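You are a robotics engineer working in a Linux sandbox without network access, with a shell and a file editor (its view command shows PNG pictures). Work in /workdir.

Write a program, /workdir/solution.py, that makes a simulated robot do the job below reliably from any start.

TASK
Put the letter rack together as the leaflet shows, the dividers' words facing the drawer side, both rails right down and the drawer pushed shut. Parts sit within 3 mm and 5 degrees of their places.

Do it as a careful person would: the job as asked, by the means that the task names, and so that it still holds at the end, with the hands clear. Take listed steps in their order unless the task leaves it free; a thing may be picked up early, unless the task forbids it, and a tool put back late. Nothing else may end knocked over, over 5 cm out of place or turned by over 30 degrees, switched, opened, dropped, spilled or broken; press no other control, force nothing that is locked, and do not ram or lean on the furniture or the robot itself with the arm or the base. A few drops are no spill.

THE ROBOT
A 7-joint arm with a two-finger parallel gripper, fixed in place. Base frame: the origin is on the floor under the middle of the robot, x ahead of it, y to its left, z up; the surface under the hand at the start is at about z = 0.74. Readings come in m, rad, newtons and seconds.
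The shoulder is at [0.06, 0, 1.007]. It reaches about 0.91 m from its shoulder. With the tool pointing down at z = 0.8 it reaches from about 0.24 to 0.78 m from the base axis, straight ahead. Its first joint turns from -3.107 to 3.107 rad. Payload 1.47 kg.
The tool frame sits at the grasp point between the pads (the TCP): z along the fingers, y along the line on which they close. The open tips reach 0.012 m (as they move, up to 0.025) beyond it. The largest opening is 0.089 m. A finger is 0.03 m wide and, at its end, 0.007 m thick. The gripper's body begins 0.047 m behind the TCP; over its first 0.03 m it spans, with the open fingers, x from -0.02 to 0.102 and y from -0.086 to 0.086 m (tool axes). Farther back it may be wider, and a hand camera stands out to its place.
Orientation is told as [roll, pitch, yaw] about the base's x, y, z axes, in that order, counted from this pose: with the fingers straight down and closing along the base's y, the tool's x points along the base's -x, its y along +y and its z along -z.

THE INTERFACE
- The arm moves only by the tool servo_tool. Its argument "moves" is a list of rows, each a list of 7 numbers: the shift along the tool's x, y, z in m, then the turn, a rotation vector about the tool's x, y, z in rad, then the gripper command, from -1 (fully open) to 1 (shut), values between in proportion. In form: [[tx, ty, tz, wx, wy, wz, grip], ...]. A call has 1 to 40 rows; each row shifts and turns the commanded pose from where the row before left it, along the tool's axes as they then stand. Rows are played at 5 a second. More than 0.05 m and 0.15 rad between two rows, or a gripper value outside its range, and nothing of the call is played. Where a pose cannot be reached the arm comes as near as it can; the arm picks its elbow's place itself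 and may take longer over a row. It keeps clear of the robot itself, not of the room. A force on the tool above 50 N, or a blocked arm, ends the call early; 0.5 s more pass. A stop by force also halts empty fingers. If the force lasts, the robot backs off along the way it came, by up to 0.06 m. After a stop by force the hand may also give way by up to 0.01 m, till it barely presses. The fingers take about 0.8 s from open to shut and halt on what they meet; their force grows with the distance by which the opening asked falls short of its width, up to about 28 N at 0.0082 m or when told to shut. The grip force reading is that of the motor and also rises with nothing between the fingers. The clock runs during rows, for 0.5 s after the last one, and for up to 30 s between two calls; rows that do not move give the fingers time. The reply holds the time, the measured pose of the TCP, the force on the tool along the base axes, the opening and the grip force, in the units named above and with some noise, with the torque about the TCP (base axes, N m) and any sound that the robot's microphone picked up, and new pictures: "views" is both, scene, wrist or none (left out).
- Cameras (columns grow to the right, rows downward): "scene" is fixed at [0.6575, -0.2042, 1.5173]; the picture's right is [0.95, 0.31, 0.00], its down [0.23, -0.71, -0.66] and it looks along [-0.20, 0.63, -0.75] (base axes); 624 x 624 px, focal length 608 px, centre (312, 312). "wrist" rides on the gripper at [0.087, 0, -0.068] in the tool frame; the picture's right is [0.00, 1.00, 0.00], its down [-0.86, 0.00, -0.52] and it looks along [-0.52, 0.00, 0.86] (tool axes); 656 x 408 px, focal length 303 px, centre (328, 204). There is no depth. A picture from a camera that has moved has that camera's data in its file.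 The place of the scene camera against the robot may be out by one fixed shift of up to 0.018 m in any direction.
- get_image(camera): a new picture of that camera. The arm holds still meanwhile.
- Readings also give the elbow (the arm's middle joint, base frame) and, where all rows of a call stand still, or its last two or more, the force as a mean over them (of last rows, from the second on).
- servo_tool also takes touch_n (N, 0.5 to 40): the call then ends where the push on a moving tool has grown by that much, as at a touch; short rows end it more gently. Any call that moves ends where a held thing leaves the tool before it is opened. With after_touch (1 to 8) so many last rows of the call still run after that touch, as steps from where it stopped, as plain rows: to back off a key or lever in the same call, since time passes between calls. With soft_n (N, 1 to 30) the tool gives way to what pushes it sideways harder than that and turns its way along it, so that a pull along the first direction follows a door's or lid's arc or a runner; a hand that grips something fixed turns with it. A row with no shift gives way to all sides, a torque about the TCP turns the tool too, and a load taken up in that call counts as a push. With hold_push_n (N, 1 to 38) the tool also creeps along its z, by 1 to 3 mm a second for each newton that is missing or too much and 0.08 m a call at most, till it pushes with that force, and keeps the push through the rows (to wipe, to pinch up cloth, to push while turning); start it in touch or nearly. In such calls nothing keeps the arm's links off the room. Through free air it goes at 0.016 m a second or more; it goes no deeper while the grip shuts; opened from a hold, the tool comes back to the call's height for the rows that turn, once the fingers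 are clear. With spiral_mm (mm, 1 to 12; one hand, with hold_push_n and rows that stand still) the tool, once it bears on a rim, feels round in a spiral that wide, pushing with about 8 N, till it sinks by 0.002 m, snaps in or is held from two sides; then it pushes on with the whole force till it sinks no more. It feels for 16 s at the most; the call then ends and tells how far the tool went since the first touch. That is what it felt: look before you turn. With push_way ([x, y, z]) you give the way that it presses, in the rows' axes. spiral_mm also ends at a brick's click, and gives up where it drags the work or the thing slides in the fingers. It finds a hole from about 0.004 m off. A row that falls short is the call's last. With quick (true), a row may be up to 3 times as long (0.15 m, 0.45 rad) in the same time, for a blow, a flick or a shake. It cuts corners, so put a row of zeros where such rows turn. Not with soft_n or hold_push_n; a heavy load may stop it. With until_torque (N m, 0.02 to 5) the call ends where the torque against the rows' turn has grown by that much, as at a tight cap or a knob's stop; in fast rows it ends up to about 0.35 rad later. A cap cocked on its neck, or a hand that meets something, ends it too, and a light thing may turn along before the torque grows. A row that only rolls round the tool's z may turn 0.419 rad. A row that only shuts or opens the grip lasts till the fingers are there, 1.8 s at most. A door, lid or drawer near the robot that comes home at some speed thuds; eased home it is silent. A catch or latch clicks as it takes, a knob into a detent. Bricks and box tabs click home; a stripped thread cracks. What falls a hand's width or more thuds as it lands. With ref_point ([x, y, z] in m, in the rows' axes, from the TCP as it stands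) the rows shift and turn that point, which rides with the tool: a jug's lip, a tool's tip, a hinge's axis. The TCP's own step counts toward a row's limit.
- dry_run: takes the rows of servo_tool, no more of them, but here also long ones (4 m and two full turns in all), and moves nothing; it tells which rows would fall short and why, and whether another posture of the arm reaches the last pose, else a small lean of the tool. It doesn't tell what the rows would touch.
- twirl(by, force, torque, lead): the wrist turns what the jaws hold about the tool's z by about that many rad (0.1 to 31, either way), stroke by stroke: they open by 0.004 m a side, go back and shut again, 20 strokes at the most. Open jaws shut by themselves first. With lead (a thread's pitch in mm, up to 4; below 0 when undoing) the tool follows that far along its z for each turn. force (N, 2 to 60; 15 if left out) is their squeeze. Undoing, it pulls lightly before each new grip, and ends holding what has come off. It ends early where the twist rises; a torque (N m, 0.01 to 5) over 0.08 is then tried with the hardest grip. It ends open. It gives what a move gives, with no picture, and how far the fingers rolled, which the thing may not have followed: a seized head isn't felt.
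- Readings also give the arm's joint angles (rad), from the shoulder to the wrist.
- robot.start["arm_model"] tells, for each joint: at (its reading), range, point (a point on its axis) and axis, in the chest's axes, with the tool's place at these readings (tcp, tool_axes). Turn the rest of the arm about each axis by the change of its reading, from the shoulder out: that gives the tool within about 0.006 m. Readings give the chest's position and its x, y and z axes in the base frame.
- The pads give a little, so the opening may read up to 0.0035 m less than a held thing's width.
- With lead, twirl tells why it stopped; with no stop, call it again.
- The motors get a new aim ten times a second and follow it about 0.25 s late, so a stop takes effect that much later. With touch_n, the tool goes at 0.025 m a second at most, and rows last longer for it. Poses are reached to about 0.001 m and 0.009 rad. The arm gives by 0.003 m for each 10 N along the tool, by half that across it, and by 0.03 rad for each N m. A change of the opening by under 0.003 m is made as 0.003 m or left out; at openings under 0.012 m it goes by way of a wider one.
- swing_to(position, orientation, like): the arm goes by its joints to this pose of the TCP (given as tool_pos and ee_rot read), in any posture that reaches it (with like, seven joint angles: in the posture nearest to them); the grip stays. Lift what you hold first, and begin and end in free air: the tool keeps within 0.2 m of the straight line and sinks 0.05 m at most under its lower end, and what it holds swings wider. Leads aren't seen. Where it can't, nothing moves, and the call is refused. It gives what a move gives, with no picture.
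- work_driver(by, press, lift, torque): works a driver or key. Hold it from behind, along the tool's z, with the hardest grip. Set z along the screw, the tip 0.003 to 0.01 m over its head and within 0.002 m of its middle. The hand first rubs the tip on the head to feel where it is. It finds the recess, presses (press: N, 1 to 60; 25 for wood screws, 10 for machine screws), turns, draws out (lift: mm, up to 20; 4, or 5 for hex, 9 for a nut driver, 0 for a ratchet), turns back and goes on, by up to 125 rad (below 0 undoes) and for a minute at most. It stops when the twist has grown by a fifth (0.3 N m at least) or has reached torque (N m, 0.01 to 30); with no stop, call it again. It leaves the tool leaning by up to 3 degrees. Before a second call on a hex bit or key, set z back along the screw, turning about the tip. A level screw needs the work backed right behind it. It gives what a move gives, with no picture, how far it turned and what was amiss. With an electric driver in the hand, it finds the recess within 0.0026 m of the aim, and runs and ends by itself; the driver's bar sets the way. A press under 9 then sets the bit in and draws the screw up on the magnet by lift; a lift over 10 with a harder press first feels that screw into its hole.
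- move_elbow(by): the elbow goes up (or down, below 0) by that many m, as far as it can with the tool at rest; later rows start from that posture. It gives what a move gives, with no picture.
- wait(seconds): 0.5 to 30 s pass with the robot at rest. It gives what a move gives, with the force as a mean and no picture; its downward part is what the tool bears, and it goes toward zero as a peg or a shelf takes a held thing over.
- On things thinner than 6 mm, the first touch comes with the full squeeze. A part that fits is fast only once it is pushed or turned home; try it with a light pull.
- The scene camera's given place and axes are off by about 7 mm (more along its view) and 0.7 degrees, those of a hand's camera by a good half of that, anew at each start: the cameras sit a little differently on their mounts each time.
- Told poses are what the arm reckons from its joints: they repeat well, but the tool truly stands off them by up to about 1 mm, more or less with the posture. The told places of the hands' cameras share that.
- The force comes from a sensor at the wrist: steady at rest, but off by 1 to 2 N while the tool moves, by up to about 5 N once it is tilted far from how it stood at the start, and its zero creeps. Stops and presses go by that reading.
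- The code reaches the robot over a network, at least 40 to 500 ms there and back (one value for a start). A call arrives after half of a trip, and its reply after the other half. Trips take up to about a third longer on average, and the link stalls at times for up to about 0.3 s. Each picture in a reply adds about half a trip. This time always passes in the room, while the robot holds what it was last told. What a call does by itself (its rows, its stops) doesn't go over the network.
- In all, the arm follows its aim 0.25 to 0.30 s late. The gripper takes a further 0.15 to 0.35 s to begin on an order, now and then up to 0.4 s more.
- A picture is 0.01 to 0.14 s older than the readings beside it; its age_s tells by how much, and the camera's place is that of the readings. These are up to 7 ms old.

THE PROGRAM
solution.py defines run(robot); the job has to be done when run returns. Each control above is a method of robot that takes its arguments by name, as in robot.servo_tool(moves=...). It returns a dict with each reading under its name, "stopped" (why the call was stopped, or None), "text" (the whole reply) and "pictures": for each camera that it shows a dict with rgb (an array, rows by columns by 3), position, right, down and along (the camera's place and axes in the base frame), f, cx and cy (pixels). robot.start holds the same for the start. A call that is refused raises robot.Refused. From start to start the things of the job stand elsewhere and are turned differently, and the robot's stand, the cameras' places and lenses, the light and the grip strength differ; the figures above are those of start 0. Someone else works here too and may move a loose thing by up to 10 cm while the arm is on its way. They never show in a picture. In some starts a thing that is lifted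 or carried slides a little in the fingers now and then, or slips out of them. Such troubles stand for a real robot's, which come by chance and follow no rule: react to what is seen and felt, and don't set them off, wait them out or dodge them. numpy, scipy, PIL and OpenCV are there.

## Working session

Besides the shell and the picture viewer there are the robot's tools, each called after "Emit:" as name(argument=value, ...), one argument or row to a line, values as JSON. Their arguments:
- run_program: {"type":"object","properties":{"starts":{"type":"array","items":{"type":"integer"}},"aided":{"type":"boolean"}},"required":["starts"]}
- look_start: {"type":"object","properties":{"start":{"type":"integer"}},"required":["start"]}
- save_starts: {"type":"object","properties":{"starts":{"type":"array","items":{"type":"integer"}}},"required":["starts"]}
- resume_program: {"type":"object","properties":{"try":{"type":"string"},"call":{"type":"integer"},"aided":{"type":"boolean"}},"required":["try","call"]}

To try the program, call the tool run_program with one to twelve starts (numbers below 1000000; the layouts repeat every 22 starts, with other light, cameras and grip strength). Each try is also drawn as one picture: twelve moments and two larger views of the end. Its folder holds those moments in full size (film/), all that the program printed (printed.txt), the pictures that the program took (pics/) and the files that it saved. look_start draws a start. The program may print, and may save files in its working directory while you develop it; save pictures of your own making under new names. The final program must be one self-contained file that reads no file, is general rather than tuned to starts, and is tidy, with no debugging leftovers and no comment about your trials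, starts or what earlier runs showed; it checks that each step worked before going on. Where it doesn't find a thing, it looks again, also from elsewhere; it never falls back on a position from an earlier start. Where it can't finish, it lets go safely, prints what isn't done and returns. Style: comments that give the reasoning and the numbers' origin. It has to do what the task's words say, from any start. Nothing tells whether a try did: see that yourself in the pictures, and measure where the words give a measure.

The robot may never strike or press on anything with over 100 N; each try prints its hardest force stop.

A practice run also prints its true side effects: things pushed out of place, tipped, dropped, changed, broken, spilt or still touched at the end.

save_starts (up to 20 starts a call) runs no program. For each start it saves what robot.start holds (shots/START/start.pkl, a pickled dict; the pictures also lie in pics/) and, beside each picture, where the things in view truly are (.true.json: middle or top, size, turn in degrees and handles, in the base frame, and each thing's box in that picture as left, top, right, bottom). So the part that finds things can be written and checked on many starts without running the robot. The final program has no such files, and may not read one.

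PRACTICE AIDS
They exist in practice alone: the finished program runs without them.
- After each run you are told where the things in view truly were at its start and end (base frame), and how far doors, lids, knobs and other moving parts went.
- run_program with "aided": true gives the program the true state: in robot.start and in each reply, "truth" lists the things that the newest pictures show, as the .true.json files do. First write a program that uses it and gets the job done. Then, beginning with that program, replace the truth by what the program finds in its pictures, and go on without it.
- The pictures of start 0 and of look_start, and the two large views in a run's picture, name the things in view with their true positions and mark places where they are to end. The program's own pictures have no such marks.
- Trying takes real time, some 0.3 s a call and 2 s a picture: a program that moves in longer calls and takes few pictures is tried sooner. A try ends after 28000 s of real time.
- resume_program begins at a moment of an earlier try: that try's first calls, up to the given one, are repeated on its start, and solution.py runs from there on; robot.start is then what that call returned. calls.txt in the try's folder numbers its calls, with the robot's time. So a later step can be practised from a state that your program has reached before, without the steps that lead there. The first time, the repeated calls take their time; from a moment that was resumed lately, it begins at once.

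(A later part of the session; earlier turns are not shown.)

```bash
cd /workdir && ls && wc -l src/*.py && cat src/a_geom.py src/b_shapes.py
```

```text
build.py
pics
runs
shots
solution.py
src
start0
w
   91 src/a_geom.py
  197 src/b_shapes.py
  256 src/c_vision.py
   97 src/d_arm.py
  156 src/e_bench.py
  124 src/f_job.py
  224 src/g_parts.py
   59 src/z_dev.py
 1204 total
from functools import cache

import cv2
import numpy as np
from scipy import fft, ndimage
from scipy.spatial import ConvexHull, cKDTree
from scipy.spatial.transform import Rotation

MM = 1e-3
DEG = np.pi / 180


# ----------------------------------------------------------------------------
# Poses are 4 x 4 matrices, so that they chain from left to right with "@".
# ----------------------------------------------------------------------------

def pose(axes=np.eye(3), place=(0, 0, 0)):
    T = np.eye(4)
    T[:3, :3], T[:3, 3] = axes, place
    return T


def shift(x=0.0, y=0.0, z=0.0):
    return pose(place=(x, y, z))


def turn(x=0.0, y=0.0, z=0.0):
    return pose(Rotation.from_rotvec([x, y, z]).as_matrix())


def step(six):
    """The pose of a shift (three numbers) and a rotation vector (three more)."""
    return shift(*six[:3]) @ turn(*six[3:6])


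def between(A, B):
    """The six numbers that lead from pose A to pose B, along A's axes."""
    D = inverse(A) @ B
    return np.r_[D[:3, 3], Rotation.from_matrix(D[:3, :3]).as_rotvec()]


def blend(A, B, share):
    return A @ step(share * between(A, B))


def inverse(T):
    return pose(T[:3, :3].T, -T[:3, :3].T @ T[:3, 3])


def carry(T, points):
    return np.asarray(points, float) @ T[:3, :3].T + T[:3, 3]


def heading(T):
    return np.arctan2(T[1, 0], T[0, 0])


def wrap(angle):
    return (angle + np.pi) % (2 * np.pi) - np.pi


def size(vector):
    return np.linalg.norm(vector, axis=-1)


class Solid:
    """A convex body, kept as the planes round its corners."""

    def __init__(self, corners):
        self.corners = np.array(corners, float) * MM
        planes = np.unique(ConvexHull(self.corners).equations.round(7), axis=0)
        self.normals, self.offsets = planes[:, :3], -planes[:, 3]

    def gap(self, points):
        """How far each point is outside, at least (below 0: inside)."""
        return (points @ self.normals.T - self.offsets).max(-1)

    def hides(self, points, eye, grow):
        """Whether the lines of sight from the points to the eye run through the body."""
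        room = self.offsets + grow - points @ self.normals.T
        rate = (eye - points) @ self.normals.T
        at = room / np.where(np.abs(rate) < 1e-12, 1e-12, rate)
        return np.where(rate <= -1e-12, at, 0).max(1) < np.where(rate > -1e-12, at, 1).min(1).clip(max=1)

    def skin(self, spacing=8 * MM):
        """Points spread over the surface."""
        low, high = self.corners.min(0), self.corners.max(0)
        lines = [np.linspace(a, b, int(np.ceil((b - a) / spacing)) + 1) for a, b in zip(low, high)]
        grid = np.stack(np.meshgrid(*lines), -1).reshape(-1, 3)
        gap = self.gap(grid)
        return np.vstack([grid[(gap < 0.1 * MM) & (gap > -0.7 * spacing)], self.corners])


# ----------------------------------------------------------------------------
# The parts' shapes. Lengths here are in mm, measured by fitting these outlines
# to close pictures. Each origin is under the part's middle, with z up.
# ----------------------------------------------------------------------------

def box(xs, ys, zs):
    return Solid([(x, y, z) for x in xs for y in ys for z in zs])


def loop(corners):
    return list(zip(corners, corners[1:] + corners[:1]))


def oblong(xs, ys, z):
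    return loop([(xs[0], ys[0], z), (xs[1], ys[0], z), (xs[1], ys[1], z), (xs[0], ys[1], z)])


def ring(x, y, z, radius):
    return loop([(x + radius * np.cos(a), y + radius * np.sin(a), z)
                 for a in np.arange(36) * 10 * DEG])


def block_edges(xs, ys, zs):
    posts = [((x, y, zs[0]), (x, y, zs[1])) for x in xs for y in ys]
    return oblong(xs, ys, zs[0]) + oblong(xs, ys, zs[1]) + posts


def mirrored(half):
    return half + [(-x, z) for x, z in half[::-1]]


def plate_edges(outline):
    """Dividers and rails are cut from 6 mm board, which stands in their x-z plane."""
    front, back = ([(x, y, z) for x, z in outline] for y in (-3, 3))
    return loop(front) + loop(back) + list(zip(front, back))


def plate(outline):
    return Solid([(x, y, z) for x, z in outline for y in (-3, 3)])


def along(edges, spacing):
    """Points (m) along edges (mm), with each one's direction and its edge's number."""
    points, ways, numbers = [], [], []
    for number, (a, b) in enumerate(np.array(edges, float)):
        count = max(1, round(size(b - a) / spacing) - 1)
        points += [a + (b - a) * (k + 1) / (count + 1) for k in range(count)]
        ways += [(b - a) / size(b - a)] * count
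        numbers += [number] * count
    return np.array(points) * MM, np.array(ways), np.array(numbers)


def edge_cue(edges):
    """Level edges to search for. A direction is kept doubled, as a line has no sense."""
    points, ways, _ = along(edges, 3)
    return "edge", points, (ways[:, 0] + 1j * ways[:, 1]) ** 2


def colour_cue(colour, lines, weight=1.0):
    """Level lines that should (weight above 0) or should not show a colour."""
    points = along(lines, 3)[0]
    return colour, points, np.full(len(points), weight)


class Shape:
    def __init__(self, edges, solids, cues, span, spacing=1.5):
        self.points, self.ways, self.numbers = along(edges, spacing)
        self.solids = solids
        self.cues = cues
        self.span = span                      # the turn after which it looks the same
        self.skin = np.vstack([solid.skin() for solid in solids])
        self.bounds = box(*np.column_stack([self.skin.min(0), self.skin.max(0)]) / MM)

    def gap(self, points, limit):
        """The least distance of the points from the shape, if that is under limit."""
        points = points[self.bounds.gap(points) < limit]
        return min(solid.gap(points).min(initial=limit) for solid in self.solids)


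BASE_X, BASE_Y, BASE_TOP = 120, 65, 42        # the drawer side is at -y
SLOT_X, SLOT_YS, TAB = -35, (45, 15, -15, -45), 12
RECESS_X, RECESS_Y, RECESS_R, RECESS_DEPTH = 85.6, 20, 25.6, 8
MOUTH_XS, MOUTH_ZS = (60.1, 111.7), (6.5, 29.5)
RAIL_XS, RAIL_TOP = (-105, 35), 40            # where the dividers' notches line up
DRAWER_FACE, DRAWER_BACK = -31, 49            # the drawer's box, from its front plate on
CUP_R, CUP_TOP = 24, 75
TRAY_X, TRAY_Y, TRAY_TOP, TRAY_FLOOR = 100, 120, 13.5, 6

# The leaflet's steps 2 to 5 go from the tallest divider, at the back, to the lowest.
DIVIDER_TOPS = {"blue": 134, "green": 114, "yellow": 94, "red": 74}


def base_shape():
    top = oblong((-BASE_X, BASE_X), (-BASE_Y, BASE_Y), BASE_TOP)
    marks = ring(RECESS_X, RECESS_Y, BASE_TOP, RECESS_R)
    for y in SLOT_YS:
        marks += oblong((SLOT_X - 40.5, SLOT_X + 40.5), (y - 3.35, y + 3.35), BASE_TOP)
    mouth = loop([(MOUTH_XS[i], -BASE_Y, MOUTH_ZS[k]) for i, k in ((0, 0), (1, 0), (1, 1), (0, 1))])
    extent = (-BASE_X, BASE_X), (-BASE_Y, BASE_Y), (0, BASE_TOP)
    return Shape(block_edges(*extent) + marks + mouth, [box(*extent)],
                 [edge_cue(top + marks)], 2 * np.pi, spacing=2.5)


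def divider_shape(colour, top):
    crown = [(46, top - 12), (42.5, top - 3.5), (34, top)]
    ear = [(82, TAB), (82, 40), (73.7, 40), (73.7, 26), (66.4, 26), (66.4, 40), (46, 40)]
    solids = [plate(mirrored([(46, TAB)] + crown)), box((-40, 40), (-3, 3), (0, TAB)),
              box((-82, 82), (-3, 3), (TAB, 26)), box((-66.4, 66.4), (-3, 3), (26, 40)),
              box((73.7, 82), (-3, 3), (26, 40)), box((-82, -73.7), (-3, 3), (26, 40))]
    cues = [colour_cue(colour, [((-x, 0, z), (x, 0, z))])
            for x, z in ((40, top - 2), (44, (top + 40) / 2), (80, 22))]
    cues += [colour_cue(colour, [((-40, y, top), (40, y, top)) for y in (-8, 8)], -0.5),
             colour_cue(colour, [((x, 0, top - 14), (1.3 * x, 0, top - 14)) for x in (-49, 49)], -2)]
    return Shape(plate_edges(mirrored([(40, 0), (40, TAB)] + ear + crown)), solids, cues, np.pi)


def rail_shape():
    half = []
    for x in (15, 45):
        half += [(x - 5.1, 0), (x - 3.6, 2), (x - 3.6, 14.4), (x + 3.6, 14.4), (x + 3.6, 2), (x + 5.1, 0)]
    crown = [(68, RAIL_TOP - 8), (60, RAIL_TOP)]
    teeth = (-68, -48.6), (-41.4, -18.6), (-11.4, 11.4), (18.6, 41.4), (48.6, 68)
    solids = [plate(mirrored([(68, 14.4)] + crown))] + [box(xs, (-3, 3), (0, 14.4)) for xs in teeth]
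    cues = [colour_cue("brown", [((-x, 0, z), (x, 0, z))]) for x, z in ((60, 37), (66, 27), (66, 17))]
    cues += [colour_cue("brown", [((-60, y, RAIL_TOP), (60, y, RAIL_TOP)) for y in (-8, 8)], -0.5),
             colour_cue("brown", [((x, 0, 28), (1.2 * x, 0, 28)) for x in (-71, 71)], -2)]
    return Shape(plate_edges(mirrored(half + [(68, 0)] + crown)), solids, cues, np.pi)


def drawer_shape():
    ys = DRAWER_FACE, DRAWER_BACK
    front = (-29, 29), (DRAWER_FACE - 5, DRAWER_FACE), (0, 26)
    inside = (-22, 22), (DRAWER_FACE + 3, DRAWER_BACK - 4.7), (3.7, 22)
    edges = block_edges((-25, 25), ys, (0, 22)) + block_edges(*front) + block_edges(*inside)
    solids = [box(*front), box((-25, -22), ys, (0, 22)), box((22, 25), ys, (0, 22)),
              box((-25, 25), (inside[1][1], ys[1]), (0, 22)), box((-25, 25), (ys[0], inside[1][0]), (0, 22)),
              box((-25, 25), ys, (0, 3.7)), box((-7, 7), (-49, front[1][0]), (6, 20))]
    cues = [edge_cue(oblong((-23.5, 23.5), (ys[0], ys[1] - 2), 22)), edge_cue(oblong(*front[:2], 26)),
            colour_cue("brown", [((-28, DRAWER_FACE - 3, 22), (28, DRAWER_FACE - 3, 22))]),
            colour_cue("yellow", [((-3, -44, 14), (3, -44, 14))], 4)]
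    return Shape(edges, solids, cues, 2 * np.pi)


def cup_shape():
    rim, foot = ring(0, 0, CUP_TOP, CUP_R), ring(0, 0, 0, CUP_R)
    inner = ring(0, 0, CUP_TOP, CUP_R - 3)
    cues = [edge_cue(rim + inner), colour_cue("white", oblong((-10, 10), (-10, 10), 25))]
    flanks = [(a, b) for (a, _), (b, _) in zip(foot, rim)]
    return Shape(rim + inner + foot + flanks, [Solid([a for a, _ in rim[::2] + foot[::2]])], cues, 0)


def tray_shape():
    xs, ys = np.array([-TRAY_X, TRAY_X]), np.array([-TRAY_Y, TRAY_Y])
    wall = np.array([5.5, -5.5])
    edges = block_edges(xs, ys, (0, TRAY_TOP)) + block_edges(xs + wall, ys + wall, (TRAY_FLOOR, TRAY_TOP))
    solids = [box(xs, ys, (0, TRAY_FLOOR))]
    solids += [box(pair, ys, (0, TRAY_TOP)) for pair in zip(xs, xs + wall)]
    solids += [box(xs, pair, (0, TRAY_TOP)) for pair in zip(ys, ys + wall)]
    cues = [edge_cue(oblong(xs + 0.7 * wall, ys + 0.7 * wall, 10)),
            colour_cue("pale", oblong(xs + 3 * wall, ys + 3 * wall, TRAY_FLOOR), 0.3),
            colour_cue("pale", oblong(xs - wall, ys - wall, TRAY_FLOOR), -0.3)]
    return Shape(edges, solids, cues, np.pi, spacing=5)


@cache
def hand_shape(opening_mm):
    """The gripper in the tool frame. The fingers swing, so the tips draw back as they open."""
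    gap = opening_mm / 2
    tip = tip_length(opening_mm * MM) / MM
    solids = [box((-30, 30), (-50, 50), (-150, -45)),            # body
              box((-53, -28), (-17, 17), (-120, -70)),           # plug
              box((30, 115), (-45, 45), (-100, -55))]            # camera and its bracket
    for side in (-1, 1):
        def slab(*corners):
            return Solid([(x, side * y, z) for x in (-15, 15) for y, z in corners])
        solids += [slab((gap, tip), (gap + 6.5, tip), (gap, tip - 16), (gap + 6.5, tip - 16)),
                   slab((gap, tip - 16), (gap + 14, tip - 16), (gap, tip - 48), (gap + 16, tip - 48)),
                   slab((gap, tip - 48), (gap + 16, tip - 48), (gap + 45, tip - 70), (gap + 45, -75), (gap, -75))]
    return Shape([], solids, [], 2 * np.pi)


def tip_length(opening):
    """How far the tips reach beyond the TCP: 12 to 25 mm, on links 55 mm long."""
    return np.sqrt(0.055 ** 2 - (opening / 2 - 0.009) ** 2) - 0.030


class Thing:
    """A part or tray. Its pose is in the base frame, or in the tool's while it is held."""

    def __init__(self, name, shape, at=None):
        self.name, self.shape, self.at = name, shape, at
        self.held = False

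    def place(self, tool):
        return tool @ self.at if self.held else self.at
```

```bash
cd /workdir && cat src/c_vision.py src/d_arm.py
```

```text
# ----------------------------------------------------------------------------
# Seeing: a coarse search over the table, then a fit of the shapes' edges.
# ----------------------------------------------------------------------------

# Colours as limits on log(R/G), log(B/G) and log(G), all relative to the table's wood,
# which takes out the light and the camera's cast. A row (a, b, g, c) asks that
# a log(R/G) + b log(B/G) + g log(G) > c; each limit lies midway to the nearest other colour.
COLOURS = {"blue": [(0, 1, 0, 0.45), (-1, 0, 0, 0.2), (0, 0, -1, -0.35)],
           "green": [(-1, 0, 0, 0.42), (0, -1, 0, -0.35)],
           "yellow": [(0, -1, 0, 0.27), (-1, 0, 0, -0.25)],
           "red": [(1, 0, 0, 0.32)],
           "brown": [(2, 2, 0, 0.09), (1, 0, 0, -0.15), (-1, 0, 0, -0.35), (0, 0, -0.5, -0.05)],
           "white": [(0, 1, 0, 0.13), (-1, 0, 0, 0.05), (0, 0, 1, 0.1)],
           "pale": [(-2, 0, 0, 0.07), (1, 0, 0, -0.35), (0, -1, 0, -0.22)],
           "wood": [(1, 0, 0, -0.15), (-1, 0, 0, -0.17), (0, 1, 0, -0.25), (-1, -1, 0, -0.12), (0, 0, 1, -1.0)]}

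GAMMA = 2.2                                   # light against a picture's grey values
CELL = 3 * MM                                 # the search's grid

# How far a pose may be from what is expected: along x, y, z, then about x, y, z.
ROUGH = np.array([10 * MM] * 3 + [1 * DEG, 1 * DEG, 5 * DEG])                  # before calibrating
STANDING = np.array([10 * MM, 10 * MM, 0.5 * MM, 0.15 * DEG, 0.15 * DEG, 5 * DEG])
UPRIGHT = np.array([10 * MM, 10 * MM, 1 * MM, 1.5 * DEG, 0.3 * DEG, 5 * DEG])      # a plate with play
HELD = np.array([3 * MM, 0.5 * MM, 3 * MM, 0.5 * DEG, 3 * DEG, 0.5 * DEG])      # flat between the pads
FIXED = np.full(6, 1e-7)
MOUNT = np.array([4 * MM] * 3 + [0.5 * DEG] * 3 + [0.006])    # the camera on the hand; focal length
TRUST = 1.0                                   # per px squared; neighbouring points err alike
JITTER = np.array([0.3 * MM] * 3 + [0.06 * DEG] * 3)          # a told pose against the true one


class View:
    """A picture of the wrist camera, with the hand's pose and opening at that time."""

    def __init__(self, picture, tool, opening):
        self.raw = picture["rgb"].astype(np.float32)
        axes = np.column_stack([picture["right"], picture["down"], picture["along"]])
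        self.told = pose(Rotation.from_matrix(axes).as_matrix(), picture["position"])
        self.focal = picture["f"]
        self.centre = np.array([picture["cx"], picture["cy"]]) - 0.5     # as an array index
        self.tool = tool
        self.hand = hand_shape(round(opening / MM)).solids[3:]
        self.jitter = np.zeros(6)
        self.light = self.rgb = None

    def balance(self, wood):
        """Scale the colours so that the table's wood is 1. A lens blurs light, not grey
        values, so edges are sought in the light; else bright things would seem larger."""
        self.light = cv2.GaussianBlur(((self.raw + 1) / np.float32(wood)) ** GAMMA, (0, 0), 0.6)
        self.rgb = self.light ** (1 / GAMMA)
        return self

    def tints(self):
        logs = np.log(cv2.GaussianBlur(self.rgb, (0, 0), 0.7))
        return np.dstack([logs[..., 0] - logs[..., 1], logs[..., 2] - logs[..., 1], logs[..., 1]])

    def colour(self, name):
        """From 0 to 1: how surely each pixel has this colour."""
        limits = np.float32(COLOURS[name])
        return np.clip((self.tints() @ limits[:, :3].T - limits[:, 3]).min(-1) / 0.1 + 0.5, 0, 1)

    def contains(self, pixels, border=4):
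        return ((pixels > border) & (pixels < np.array(self.raw.shape[1::-1]) - 1 - border)).all(-1)


def sample(image, pixels, how=cv2.INTER_LINEAR):
    """The image's values at an array of pixel places, which has two or three axes."""
    grid = np.float32(pixels if pixels.ndim == 3 else pixels[:, None])
    values = cv2.remap(image, grid[..., 0], grid[..., 1], how, borderMode=cv2.BORDER_REPLICATE)
    return values if pixels.ndim == 3 else values[:, 0]


def nearest_edges(image, pixels, normals, window):
    """Along each normal: the distance (px) to the likeliest colour step, and its contrast."""
    reach = np.arange(-window - 1.5, window + 1.6, 0.5)
    line = pixels[:, None] + reach[:, None] * normals[:, None]
    beside = (normals[:, ::-1] * [-1, 1])[:, None]
    profile = sum(sample(image, line + k * beside, cv2.INTER_CUBIC) for k in (-1, 0, 1)) / 3
    slope, reach = size(profile[:, 2:] - profile[:, :-2]), reach[1:-1]
    peaks = (slope[:, 1:-1] >= slope[:, 2:]) & (slope[:, 1:-1] > slope[:, :-2])
    brightness = np.maximum(profile[:, 2:-2].mean(-1), 0.03)
    contrast = peaks * slope[:, 1:-1] / (GAMMA * brightness ** (1 - 1 / GAMMA))     # in grey values
    merit = np.sqrt(contrast) * np.exp(-0.5 * (reach[1:-1] / window) ** 2)
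    rows, best = np.arange(len(pixels)), merit.argmax(1) + 1
    left, top, right = (slope[rows, best + k] for k in (-1, 0, 1))
    offset = reach[best] + 0.25 * (left - right) / np.minimum(left - 2 * top + right, -1e-6)
    return offset, contrast[rows, best - 1]


class Eyes:
    def __init__(self):
        self.mount = np.zeros(7)              # the camera's error on the hand, see MOUNT
        self.things = []                      # all that may hide something

    def camera(self, view):
        return view.told @ step(self.mount[:6] + view.jitter)

    def project(self, view, points):
        """Pixel places of points in the base frame, and the points in the camera's frame."""
        local = carry(inverse(self.camera(view)), points)
        focal = view.focal * (1 + self.mount[6])
        return focal * local[..., :2] / np.maximum(local[..., 2:], 1 * MM) + view.centre, local

    def in_sight(self, view, points, things):
        """Which points are in the picture and behind neither the fingers nor the things."""
        seen = view.contains(self.project(view, points)[0])
        eye = self.camera(view)[:3, 3]
        # A thing shrinks a little so as not to hide its own edges; the fingers grow,
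        # so that their edges are not taken for a part's.
        bodies = [(view.tool, view.hand, 1.5 * MM)]
        bodies += [(t.place(view.tool), t.shape.solids, -0.15 * MM) for t in things if t.at is not None]
        for place, solids, grow in bodies:
            back = inverse(place)
            local, local_eye = carry(back, points), carry(back, eye)
            for solid in solids:
                seen[seen] = ~solid.hides(local[seen], local_eye, grow)
        return seen

    def plan_view(self, views, cue, grid):
        """A cue's strength over a level grid of points, as the views' mean."""
        total, count = 0, 0
        for view in views:
            pixels = self.project(view, grid)[0]
            coarse = grid[::4, ::4]
            seen = self.in_sight(view, coarse.reshape(-1, 3), []).reshape(coarse.shape[:2])
            seen = np.kron(seen, np.ones((4, 4), np.float32))[:grid.shape[0], :grid.shape[1]]
            if cue == "edge":
                flat = sample(view.rgb, pixels)
                gx, gy = (cv2.Sobel(flat, -1, *order) / 8 for order in ((0, 1), (1, 0)))
                across = ((gx + 1j * gy) ** 2).sum(-1)
                # Clear edges count alike, whatever their contrast; wood grain stays under 0.04.
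                strength = -across / (np.abs(across) + 0.06 ** 2)
            else:
                # Where another divider is in the way, the picture says nothing either way.
                own = view.colour(cue)
                other = sum(view.colour(name) for name in DIVIDER_TOPS if name != cue)
                strength = sample(np.clip(2 * own + other * (cue in DIVIDER_TOPS), 0, 2) - 1, pixels)
            total, count = total + strength * seen, count + seen
        mean = ndimage.gaussian_filter(total / np.maximum(count, 1), 1.2)
        return mean[::2, ::2].astype(np.complex64)

    def search(self, shape, views, middle, reach, count):
        """The likeliest poses of an upright shape with its foot at middle's height."""
        extent = max(size(points[:, :2]).max() for _, points, _ in shape.cues)
        cells = fft.next_fast_len(int(2 * (reach + extent) / CELL))
        line = (np.arange(2 * cells) - cells) * CELL / 2
        level = np.stack(np.meshgrid(line, line, [0.0], indexing="ij"), -1)[:, :, 0] + middle
        spectra = [fft.fft2(self.plan_view(views, cue, level + [0, 0, points[0, 2]]))
                   for cue, points, _ in shape.cues]
        yaws = np.arange(0, shape.span + 1e-6, CELL / extent)
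        best, best_yaw = np.full((cells, cells), -np.inf), np.zeros((cells, cells))
        for yaw in yaws:
            product = 0
            for spectrum, (cue, points, weights) in zip(spectra, shape.cues):
                index = np.round(carry(turn(z=yaw), points)[:, :2] / CELL).astype(int)
                pattern = np.zeros((cells, cells), np.complex64)
                np.add.at(pattern, tuple(index.T), weights * (np.exp(2j * yaw) if cue == "edge" else 1))
                product = product + spectrum * fft.fft2(pattern).conj()
            score = fft.ifft2(product).real
            best_yaw[score > best] = yaw
            best = np.maximum(best, score)
        level = level[::2, ::2]
        peaks = (best == ndimage.maximum_filter(best, 7)) & (size(level - middle) < reach)
        order = np.argsort(-best[peaks])[:count]
        best /= sum(np.abs(weights).sum() for _, _, weights in shape.cues)
        return [(shift(*level[peaks][k]) @ turn(z=best_yaw[peaks][k]), best[peaks][k]) for k in order]

    def match(self, view, thing, others, window):
        """The thing's edge points that the view shows: their numbers, their normals in the
        picture, and the distances and contrasts of the colour steps found there."""
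        shape, place = thing.shape, thing.place(view.tool)
        points = carry(place, shape.points)
        seen = self.in_sight(view, points, others)
        if shape.span == 0:
            # A round thing's upright lines show only where the line of sight grazes it.
            sight = (carry(inverse(place), self.camera(view)[:3, 3]) - shape.points)[:, :2]
            facing = (sight * shape.points[:, :2]).sum(1) / size(sight) / size(shape.points[:, :2])
            seen &= (shape.ways[:, 2] == 0) | (np.abs(facing) < np.sin(5 * DEG))
        index = np.flatnonzero(seen)
        if len(index) == 0:
            return index, np.zeros((0, 2)), np.zeros(0), np.zeros(0)
        pixels = self.project(view, points[index])[0]
        ways = self.project(view, carry(place, shape.points + shape.ways * 0.1 * MM)[index])[0] - pixels
        ways /= size(ways)[:, None] + 1e-12
        normals = ways[:, ::-1] * [-1, 1]
        # Edges less than 3 px apart blur into one another and would pull each other.
        a, b = cKDTree(pixels).query_pairs(4.0, output_type="ndarray").T
        apart = np.abs(((pixels[a] - pixels[b]) * normals[a]).sum(1))
        clash = (apart > 0.7) & (apart < 3) & (np.abs((ways[a] * ways[b]).sum(1)) > 0.8)
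        keep = np.ones(len(index), bool)
        keep[a[clash]] = keep[b[clash]] = False
        if not keep.any():
            return index[keep], normals[keep], np.zeros(0), np.zeros(0)
        return (index[keep], normals[keep]) + nearest_edges(view.light, pixels[keep], normals[keep], window)

    def fit(self, loose, views, windows=(5, 3, 2, 1.5), calibrate=False):
        """Move things so that their edges lie on the pictures'. loose maps each thing to
        its leeway. With calibrate the camera's mount is found as well. Gives, for each
        thing, the share of its visible edge points that then lie on a clear edge."""
        things = list(loose)
        others = things + [t for t in self.things if t not in loose]
        starts = [t.at for t in things]
        mount_at = 6 * len(things)
        # With one view the told pose's error cannot be told from the things' poses.
        leeway = np.concatenate([*loose.values(), MOUNT if calibrate else np.full(7, 1e-7),
                                 *[JITTER if len(views) > 1 else FIXED] * len(views)])
        expected = np.r_[np.zeros(mount_at), self.mount * (not calibrate), np.zeros(6 * len(views))]
        state = np.r_[np.zeros(mount_at), self.mount, np.zeros(6 * len(views))]

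        def adopt():
            for k, thing in enumerate(things):
                thing.at = starts[k] @ step(state[6 * k:])
            self.mount = state[mount_at:mount_at + 7].copy()
            for k, view in enumerate(views):
                view.jitter = state[mount_at + 7 + 6 * k:][:6].copy()

        adopt()
        for window in windows:
            slopes, misses, weights = [np.zeros((0, len(state)))], [np.zeros(0)], [np.zeros(0)]
            for v, view in enumerate(views):
                for k, thing in enumerate(things):
                    index, normals, miss, contrast = self.match(view, thing, others, window)
                    own, place = thing.shape.points[index], thing.place(view.tool)
                    pixels, local = self.project(view, carry(place, own))
                    # How many pixels the point moves along its normal for each m in camera axes.
                    outward = ((pixels - view.centre) * normals).sum(1)
                    rate = np.column_stack([view.focal * normals, -outward]) / local[:, 2:]
                    own_rate = rate @ self.camera(view)[:3, :3].T @ place[:3, :3]
                    by_camera = -np.hstack([rate, np.cross(local, rate)])
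                    slope = np.zeros((len(index), len(state)))
                    slope[:, 6 * k:6 * k + 6] = np.hstack([own_rate, np.cross(own, own_rate)])
                    slope[:, mount_at:mount_at + 7] = np.column_stack([by_camera, outward])
                    slope[:, mount_at + 7 + 6 * v:][:, :6] = by_camera * (not thing.held)
                    slopes.append(slope * leeway)
                    misses.append(miss)
                    weights.append(np.clip((contrast - 0.03) / 0.12, 0, 1))
            slopes, misses, weights = map(np.concatenate, (slopes, misses, weights))
            change = np.zeros(len(state))
            for scale in (window / 2, window / 3, window / 4, window / 5, window / 5):
                # Cauchy weights, narrowing, so that shadows and grain lose their say.
                trust = TRUST * weights / (1 + ((misses - slopes @ change) / scale) ** 2) ** 2
                change = np.linalg.solve((slopes.T * trust) @ slopes + np.eye(len(state)),
                                         slopes.T @ (trust * misses) + (expected - state) / leeway)
            state = state + change * leeway
            adopt()
        shares = [self.agreement(thing, views, others) for thing in things]
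        for view in views:
            view.jitter = np.zeros(6)
        return shares

    def agreement(self, thing, views, others):
        """The share of a thing's visible edge points that lie on a clear edge."""
        found = [self.match(view, thing, others, 1.5) for view in views]
        good = sum(((np.abs(miss) < 0.7) & (contrast > 0.05)).sum() for _, _, miss, contrast in found)
        return good / (sum(len(index) for index, *_ in found) + 10)


# ----------------------------------------------------------------------------
# Moving: straight lines for short moves, arcs round the shoulder for long ones.
# ----------------------------------------------------------------------------

DOWN = pose(np.diag([-1.0, 1, -1]))           # the tool's axes where ee_rot reads zero
OUTWARD = pose(np.diag([1.0, -1, -1]))        # fingers down, the camera on the +x side
FULL_OPENING = 0.089
SPIN_LIMIT = 2.6                              # joint 7 ends at 3.05 rad; the elbow's sway takes the rest


class Trouble(Exception):
    """A step did not work out; the text says how."""


class Arm:
    def __init__(self, robot):
        self.robot = robot
        start = robot.start
        self.shoulder = np.array(start["chest position"]) + start["arm_model"]["point"][1]
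        self.read(start)
        self.aim = self.tool                  # the commanded pose, from which rows count
        self.grip = -1.0

    def read(self, reply):
        self.reply = reply
        self.tool = pose(Rotation.from_euler("xyz", reply["ee_rot"]).as_matrix(), reply["tool_pos"]) @ DOWN
        self.opening = reply["opening"]
        self.force = np.array(reply.get("mean force", reply["wrist_force"]))
        self.stopped = reply.get("stopped")

    def slack(self, T):
        """How much farther the arm could stretch at this pose. From the arm's model: the
        wrist lies 0.247 m behind the TCP and 0.076 m off its axis, 0.649 m out at most."""
        wrist = T[:3, 3] - 0.247 * T[:3, 2] - self.shoulder
        lengthwise = wrist @ T[:3, 2]
        return 0.649 - np.hypot(lengthwise, size(wrist - lengthwise * T[:3, 2]) - 0.076)

    def bearing(self, point):
        """The direction and the level distance of a point from the shoulder."""
        x, y = (point - self.shoulder)[:2]
        return np.arctan2(y, x), np.hypot(x, y)

    def radial(self, direction, distance, z):
        """An upright frame at that place, its x pointing away from the shoulder."""
        return shift(*self.shoulder[:2]) @ turn(z=direction) @ shift(distance, 0, z)

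    def to_polar(self, T):
        """Direction, distance, height, two angles of lean, and the spin about the fingers.
        The spin is 0 with the camera outward, which is the middle of joint 7's range."""
        direction, distance = self.bearing(T[:3, 3])
        local = turn(z=-direction) @ T @ OUTWARD
        axis = np.cross([0, 0, 1], local[:3, 2])
        lean = axis / (size(axis) + 1e-12) * np.arctan2(size(axis), local[2, 2])
        return np.array([direction, distance, T[2, 3], *lean[:2], heading(turn(*-lean) @ local)])

    def from_polar(self, polar):
        return self.radial(*polar[:3]) @ turn(*polar[3:5]) @ turn(z=polar[5]) @ OUTWARD

    def reaches(self, T):
        return self.slack(T) > 6 * MM and abs(self.to_polar(T)[5]) < SPIN_LIMIT

    def move(self, *goals, pace=25 * MM, rest=0, **options):
        """Go straight through the goals, by pace in each row. Tells whether it got there."""
        path = [self.aim]
        for goal in goals:
            here = path[-1]
            change = between(here, goal)
            # A turn counts as the way of a point 0.2 m off.
            count = int(np.ceil(max(size(change[:3]), 0.2 * size(change[3:]), 1e-9) / pace))
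            path += [blend(here, goal, (k + 1) / count) for k in range(count)]
        path += [path[-1]] * rest
        for first in range(0, len(path) - 1, 40):
            piece = path[first:first + 41]
            rows = [[*between(a, b).tolist(), self.grip] for a, b in zip(piece, piece[1:])]
            self.read(self.robot.servo_tool(moves=rows, **options))
            self.aim = piece[-1]
            if self.stopped:
                self.aim = self.where_stopped(piece)
                return False
        return True

    def where_stopped(self, path):
        """The commanded pose after a stop: on the path after a touch, else as measured."""
        if "row's line" not in self.stopped:
            return self.tool
        fine = [blend(a, b, share) for a, b in zip(path, path[1:]) for share in np.linspace(0, 1, 21)]
        return min(fine, key=lambda T: size(T[:3, 3] - self.tool[:3, 3]))

    def rest(self, **options):
        """Stand still for a moment, for a steady force reading or picture."""
        self.move(rest=2, **options)

    def open_to(self, opening):
        self.grip = float(1 - 2 * opening / FULL_OPENING)
        self.move(rest=1)
```

```bash
cd /workdir && cat src/e_bench.py src/f_job.py
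```

```text
# ----------------------------------------------------------------------------
# The bench: what stands where, how to find it, and how to get round it.
# ----------------------------------------------------------------------------

TABLE = 0.74                                  # the table's height, as the task gives it


class Bench:
    def __init__(self, robot):
        self.arm = Arm(robot)
        self.eyes = Eyes()
        picture = robot.start["pictures"]["wrist"]
        self.lens = inverse(self.arm.tool) @ View(picture, self.arm.tool, 0).told
        self.wood = None
        self.table = TABLE
        # The scene camera is aimed at the work, which tells where to look first.
        scene = robot.start["pictures"]["scene"]
        way = np.array(scene["along"])
        self.ahead = self.arm.bearing(scene["position"] + way * (TABLE - scene["position"][2]) / way[2])[0]

        rail, tray = rail_shape(), tray_shape()
        self.base = Thing("base", base_shape())
        self.dividers = [Thing(f"{colour} divider", divider_shape(colour, top))
                         for colour, top in DIVIDER_TOPS.items()]
        self.rails = [Thing("first rail", rail), Thing("second rail", rail)]
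        self.drawer = Thing("drawer", drawer_shape())
        self.cup = Thing("pen cup", cup_shape())
        self.trays = [Thing("divider tray", tray), Thing("fittings tray", tray)]
        self.things = [self.base, *self.dividers, *self.rails, self.drawer, self.cup, *self.trays]
        self.eyes.things = self.things
        self.seats = {}                       # the parts that are in, with their poses on the base
        self.overview = []

    # -- getting about --------------------------------------------------------

    def room(self, tool, opening, spare=(), limit=20 * MM):
        """The least gap between the hand with its load and all else but the spared things."""
        moving = [(tool, hand_shape(round(opening / MM)))]
        moving += [(tool @ t.at, t.shape) for t in self.things if t.held]
        fixed = [t for t in self.things if t.at is not None and not t.held and t not in spare]
        for place, shape in moving:
            limit = min(limit, carry(place, shape.skin)[:, 2].min() - self.table)
            for thing in fixed:
                relative = inverse(thing.at) @ place
                limit = thing.shape.gap(carry(relative, shape.skin), limit)
                limit = shape.gap(carry(inverse(relative), thing.shape.skin), limit)
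        return limit

    def travel(self, goal):
        """Go to a pose through free air, rising no more than is needed."""
        arm = self.arm
        start, end = arm.to_polar(arm.aim), arm.to_polar(goal)
        needed = min(12 * MM, *(self.room(T, arm.opening) - 1 * MM for T in (arm.aim, goal)))
        for lift in [None, *np.arange(0, 0.2, 0.03)]:
            stops = [start, end]
            if lift is not None:
                stops[1:1] = [self.raised(polar, max(start[2], end[2]) + lift) for polar in stops]
            path = []
            for a, b in zip(stops, stops[1:]):
                # Rows of 25 mm or 0.12 rad at most, the arc round the shoulder included.
                count = int(size((b - a) * [0.7, 1, 1, 0.25, 0.25, 0.22]) / 0.025) + 1
                path += [arm.from_polar(a + (b - a) * (k + 1) / count) for k in range(count)]
            if all(arm.slack(T) > 2 * MM and self.room(T, arm.opening) >= needed for T in path):
                break
        else:
            raise Trouble("there is no free way for the hand")
        if not arm.move(*path, pace=35 * MM):
            raise Trouble(f"the hand was stopped on its way ({arm.stopped})")
        miss = between(arm.tool, goal)
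        if size(miss[:3]) > 2.5 * MM or size(miss[3:]) > 1 * DEG:
            # More than the arm's own scatter: the count of the commanded pose has drifted.
            arm.aim = arm.tool
            arm.move(goal)

    def raised(self, polar, z):
        """The same polar pose at another height, drawn in until it is within reach."""
        polar = np.r_[polar[:2], z, polar[3:]]
        while self.arm.slack(self.arm.from_polar(polar)) < 6 * MM and polar[1] > 0.3:
            polar[1] -= 5 * MM
        return polar

    # -- looking --------------------------------------------------------------

    def look(self):
        self.arm.rest(views="wrist")
        view = View(self.arm.reply["pictures"]["wrist"], self.arm.tool, self.arm.opening)
        return view if self.wood is None else view.balance(self.wood)

    def look_at(self, point, distance, spin=0.0, lean=0.0):
        """A picture with the point a little above its middle, clear of the fingers.
        The fingers lean outward by lean, or by as much more as the reach demands."""
        direction, out = self.arm.bearing(point)
        in_hand = carry(self.lens, [0, -0.1 * distance, distance])
        for extra in np.arange(0, 0.9, 0.05):
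            goal = self.arm.from_polar([direction, out, point[2], 0, -lean - extra, spin]) @ shift(*-in_hand)
            if self.arm.slack(goal) > 20 * MM:
                break
        self.travel(goal)
        return self.look()

    def survey(self, sweep=(-0.5, 0.0, 0.5), distance=0.68):
        """Pictures of the table, side by side, from high enough to clear all on it."""
        start = self.arm.bearing(self.arm.tool[:3, 3])[0]
        views = []
        for offset in sorted(sweep, reverse=bool(start > self.ahead)):
            point = self.arm.radial(self.ahead + offset, distance, self.table)[:3, 3]
            views.append(self.look_at(point, 0.44, lean=0.6))
        if self.wood is None:
            # The middle rows of these pictures show mostly bare table.
            self.wood = np.median(np.concatenate([v.raw[200:300, 220:440].reshape(-1, 3) for v in views]), 0)
        return [view.balance(self.wood) for view in views]

    def foot_height(self, thing):
        if thing is self.base or thing in self.trays:
            return self.table
        return self.table + (TRAY_FLOOR + (thing in self.dividers)) * MM

    def leeway(self, thing):
        return UPRIGHT if thing in self.dividers + self.rails else STANDING

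    def spot(self, thing, views, middle, reach, tries=3, leeway=None):
        """Search the views for a thing round middle. Tells whether it was found."""
        before, thing.at = thing.at, None
        twins = [t for t in self.things if t.shape is thing.shape and t.at is not None and not t.held]
        found = []
        for place, score in self.eyes.search(thing.shape, views, np.r_[middle[:2], self.foot_height(thing)],
                                             reach, tries + len(twins)):
            if all(size(place[:2, 3] - twin.at[:2, 3]) > 25 * MM for twin in twins):
                thing.at = place
                share = self.eyes.fit({thing: self.leeway(thing) if leeway is None else leeway}, views)[0]
                found.append((score * share, thing.at))
        merit, thing.at = max(found, key=lambda pair: pair[0], default=(0, None))
        print(f"  spot {thing.name}: {np.round([m for m, _ in found], 2)}")
        if merit < (0.35 if thing is self.base else 0.22):
            thing.at = before
            return False
        return True

    def calibrate(self, views):
        """Find how the camera sits on the hand from views of the base from all round."""
        leeway = STANDING + [0, 0, 2 * MM, 0, 0, 0]
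        self.base.at = shift(*self.base.at[:2, 3], TABLE) @ turn(z=heading(self.base.at))
        share = self.eyes.fit({self.base: leeway}, views, (10, 8, 6, 4, 3, 2, 1.5, 1.5), calibrate=True)[0]
        self.table = self.base.at[2, 3]
        print(f"  calibrate {share:.2f} {np.round(self.eyes.mount / MM, 1)} table {self.table:.4f}")
        return share

    def on_table(self, points, views):
        """Which points on the table's level show as bare table, or lie under the base."""
        bare = self.base.shape.bounds.gap(carry(inverse(self.base.at), points + [0, 0, 20 * MM])) < 15 * MM
        for view in views:
            wood = sample(view.colour("wood"), self.eyes.project(view, points)[0]) > 0.5
            bare |= wood & self.eyes.in_sight(view, points, [self.base])
        return bare


# ----------------------------------------------------------------------------
# Step 1: the base must stand within easy reach, with room for the drawer.
# ----------------------------------------------------------------------------

UPRIGHT_REACH = 0.705                         # how far out a divider can be lifted upright
RECESS = np.array([RECESS_X, RECESS_Y, 0]) * MM
MOUTH_X = sum(MOUTH_XS) / 2
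BASE_OUTLINE = along(oblong((-BASE_X, BASE_X), (-BASE_Y, BASE_Y), 0), 10)[0]
# The floor space of the whole drawer in front of its opening, with a finger on each side.
DRAWER_WAY = along(oblong((MOUTH_X - 48, MOUTH_X + 48), (-BASE_Y - 108, -BASE_Y), 0), 10)[0]


def tray_gap(points, tray_at):
    """The least level distance of the points from a tray (below 0: they overlap it)."""
    beyond = np.abs(carry(inverse(tray_at), points)[:, :2]) - np.array([TRAY_X, TRAY_Y]) * MM
    return (size(beyond.clip(0)) + beyond.max(1).clip(max=0)).min()


def trail(base_at, way):
    """The base's pose after its recess was drawn along a short way. It swings like a
    trailer; 0.12 m is the mean arm of the friction under it."""
    lever = base_at[:3, :3] @ RECESS
    angle = np.cross(lever, way)[2] / (0.12 ** 2 + lever @ lever)
    return shift(*way) @ base_at @ shift(*RECESS) @ turn(z=angle) @ shift(*-RECESS)


class Setup(Bench):
    def find_all(self):
        views = self.survey()
        middle = self.arm.radial(self.ahead, 0.6, 0)[:3, 3]
        if not any(self.spot(self.base, [view], middle, 0.35, 2, ROUGH) for view in (views[1], views[0], views[2])):
            raise Trouble("the base is not to be seen")
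        top = carry(self.base.at, [0, 0, BASE_TOP * MM])
        side = np.sign(self.arm.bearing(self.arm.tool[:3, 3])[0] - self.ahead)
        rounds = [self.look_at(top, 0.34, spin) for spin in (-1.9 * side, 0, 1.9 * side)]
        self.calibrate(views + rounds)
        self.overview = views + rounds
        for thing in self.things[1:]:
            if not self.spot(thing, views, middle, 0.5):
                raise Trouble(f"the {thing.name} is not to be seen")
        if size(self.trays[0].at[:2, 3] - self.dividers[0].at[:2, 3]) > 0.15:
            self.trays[0].at, self.trays[1].at = self.trays[1].at, self.trays[0].at

    def tray_pull(self):
        """The shift of the dividers' tray that brings all of them within upright reach."""
        waiting = [self.arm.bearing(d.at[:3, 3]) for d in self.dividers if d not in self.seats]
        direction, distance = max(waiting, key=lambda bearing: bearing[1], default=(0, 0))
        return carry(turn(z=direction), [min(0, UPRIGHT_REACH - distance), 0, 0])

    def want_of_room(self, base_at, trays, margin):
        """By how much (m) a place for the base falls short of what the other steps need."""
        distance = self.arm.bearing(base_at[:3, 3])[1]
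        way = carry(base_at, DRAWER_WAY)
        out = size((way - self.arm.shoulder)[:, :2])
        floor = np.vstack([carry(base_at, BASE_OUTLINE), way])
        # Beyond 0.58 m the leaning hand is near the end of its reach; the leaflet begins
        # at about 0.75 m; inside 0.22 m the arm is folded too tightly.
        wants = [distance - 0.58, out.max() - 0.72, 0.22 - out.min()]
        wants += [10 * MM - tray_gap(floor, tray) for tray in trays]
        return sum(max(0, want + margin) for want in wants)

    def best_pull(self, trays):
        """The straight pull at the recess that leaves the base best placed."""
        arm, pulls = self.arm, []
        inward = arm.bearing(self.base.at[:3, 3])[0] + np.pi
        farthest = size((carry(self.base.at, BASE_OUTLINE) - arm.shoulder)[:, :2]).max()
        for direction in inward + np.arange(-180, 180, 6) * DEG:
            way = carry(turn(z=direction), [10 * MM, 0, 0])
            at, scrape = self.base.at, 0
            for count in range(1, 26):
                at = trail(at, way)
                outline = carry(at, BASE_OUTLINE)
                # It must brush neither the trays nor the leaflet, which is close behind it.
                scrape = max(scrape, size((outline - arm.shoulder)[:, :2]).max() - max(farthest, 0.72),
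                             *(8 * MM - tray_gap(outline, tray.at) for tray in self.trays))
                cost = self.want_of_room(at, trays, 25 * MM) + 3 * scrape + 0.03 * count * size(way)
                pulls.append((cost, count * way, outline))
        for cost, way, outline in sorted(pulls, key=lambda pull: pull[0])[:150]:
            if self.on_table(outline, self.overview).mean() > 0.9:
                print(f"  pull {np.round(way / MM)} cost {cost / MM:.0f}")
                return way
        raise Trouble("the table has no room for the base")

    def bring_base(self):
        for _ in range(5):
            trays = [tray.at for tray in self.trays] + [shift(*self.tray_pull()) @ self.trays[0].at]
            want = self.want_of_room(self.base.at, trays, 0)
            print(f"  base want {want / MM:.0f} r {self.arm.bearing(self.base.at[:3, 3])[1]:.3f}")
            if want == 0:
                return
            self.pull_base(self.best_pull(trays))
        raise Trouble("the base could not be brought to a free place")

    def pull_base(self, way):
        """Draw the base along by its recess, with the shut fingers as a pin in it."""
        arm, base = self.arm, self.base
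        floor = carry(base.at, RECESS + [0, 0, (BASE_TOP - RECESS_DEPTH + 2) * MM])
        direction, distance = arm.bearing(floor)
        # The tips, 30 by 13 mm, have 14 mm of play across and 8 mm along their width.
        play = 12 * MM * way / size(way)
        arm.open_to(0)
        for lean in np.arange(0, 0.7, 0.05):
            for spin in sorted((np.pi / 2, -np.pi / 2), key=lambda a: abs(a - arm.to_polar(arm.aim)[5])):
                pin = arm.from_polar([direction, distance, floor[2], 0, -lean, spin]) @ shift(z=-tip_length(0))
                above, pulled = shift(z=25 * MM) @ pin, shift(*way + play) @ pin
                path = [above] + [blend(pin, pulled, share) for share in np.linspace(0, 1, 12)]
                if all(arm.reaches(T) and self.room(T, 0, spare=[base]) > 8 * MM for T in path):
                    self.travel(above)
                    if arm.move(pin, pace=2 * MM, touch_n=6):
                        arm.move(pulled, pace=10 * MM)
                        print("  pulled", lean, arm.stopped, arm.force)
                        for _ in range(10):
                            base.at = trail(base.at, way / 10)
                        arm.move(shift(*-play / 3) @ arm.aim)
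                    arm.move(shift(z=30 * MM) @ arm.aim)
                    guess = base.at
                    view = self.look_at(carry(base.at, [0, 0, BASE_TOP * MM]), 0.3, spin)
                    if not self.spot(base, [view], base.at[:3, 3], 0.15, 2):
                        raise Trouble("the base is lost")
                    print("  against the guess", between(guess, base.at) / [MM, MM, MM, DEG, DEG, DEG])
                    return
        raise Trouble("the base is out of reach")
```

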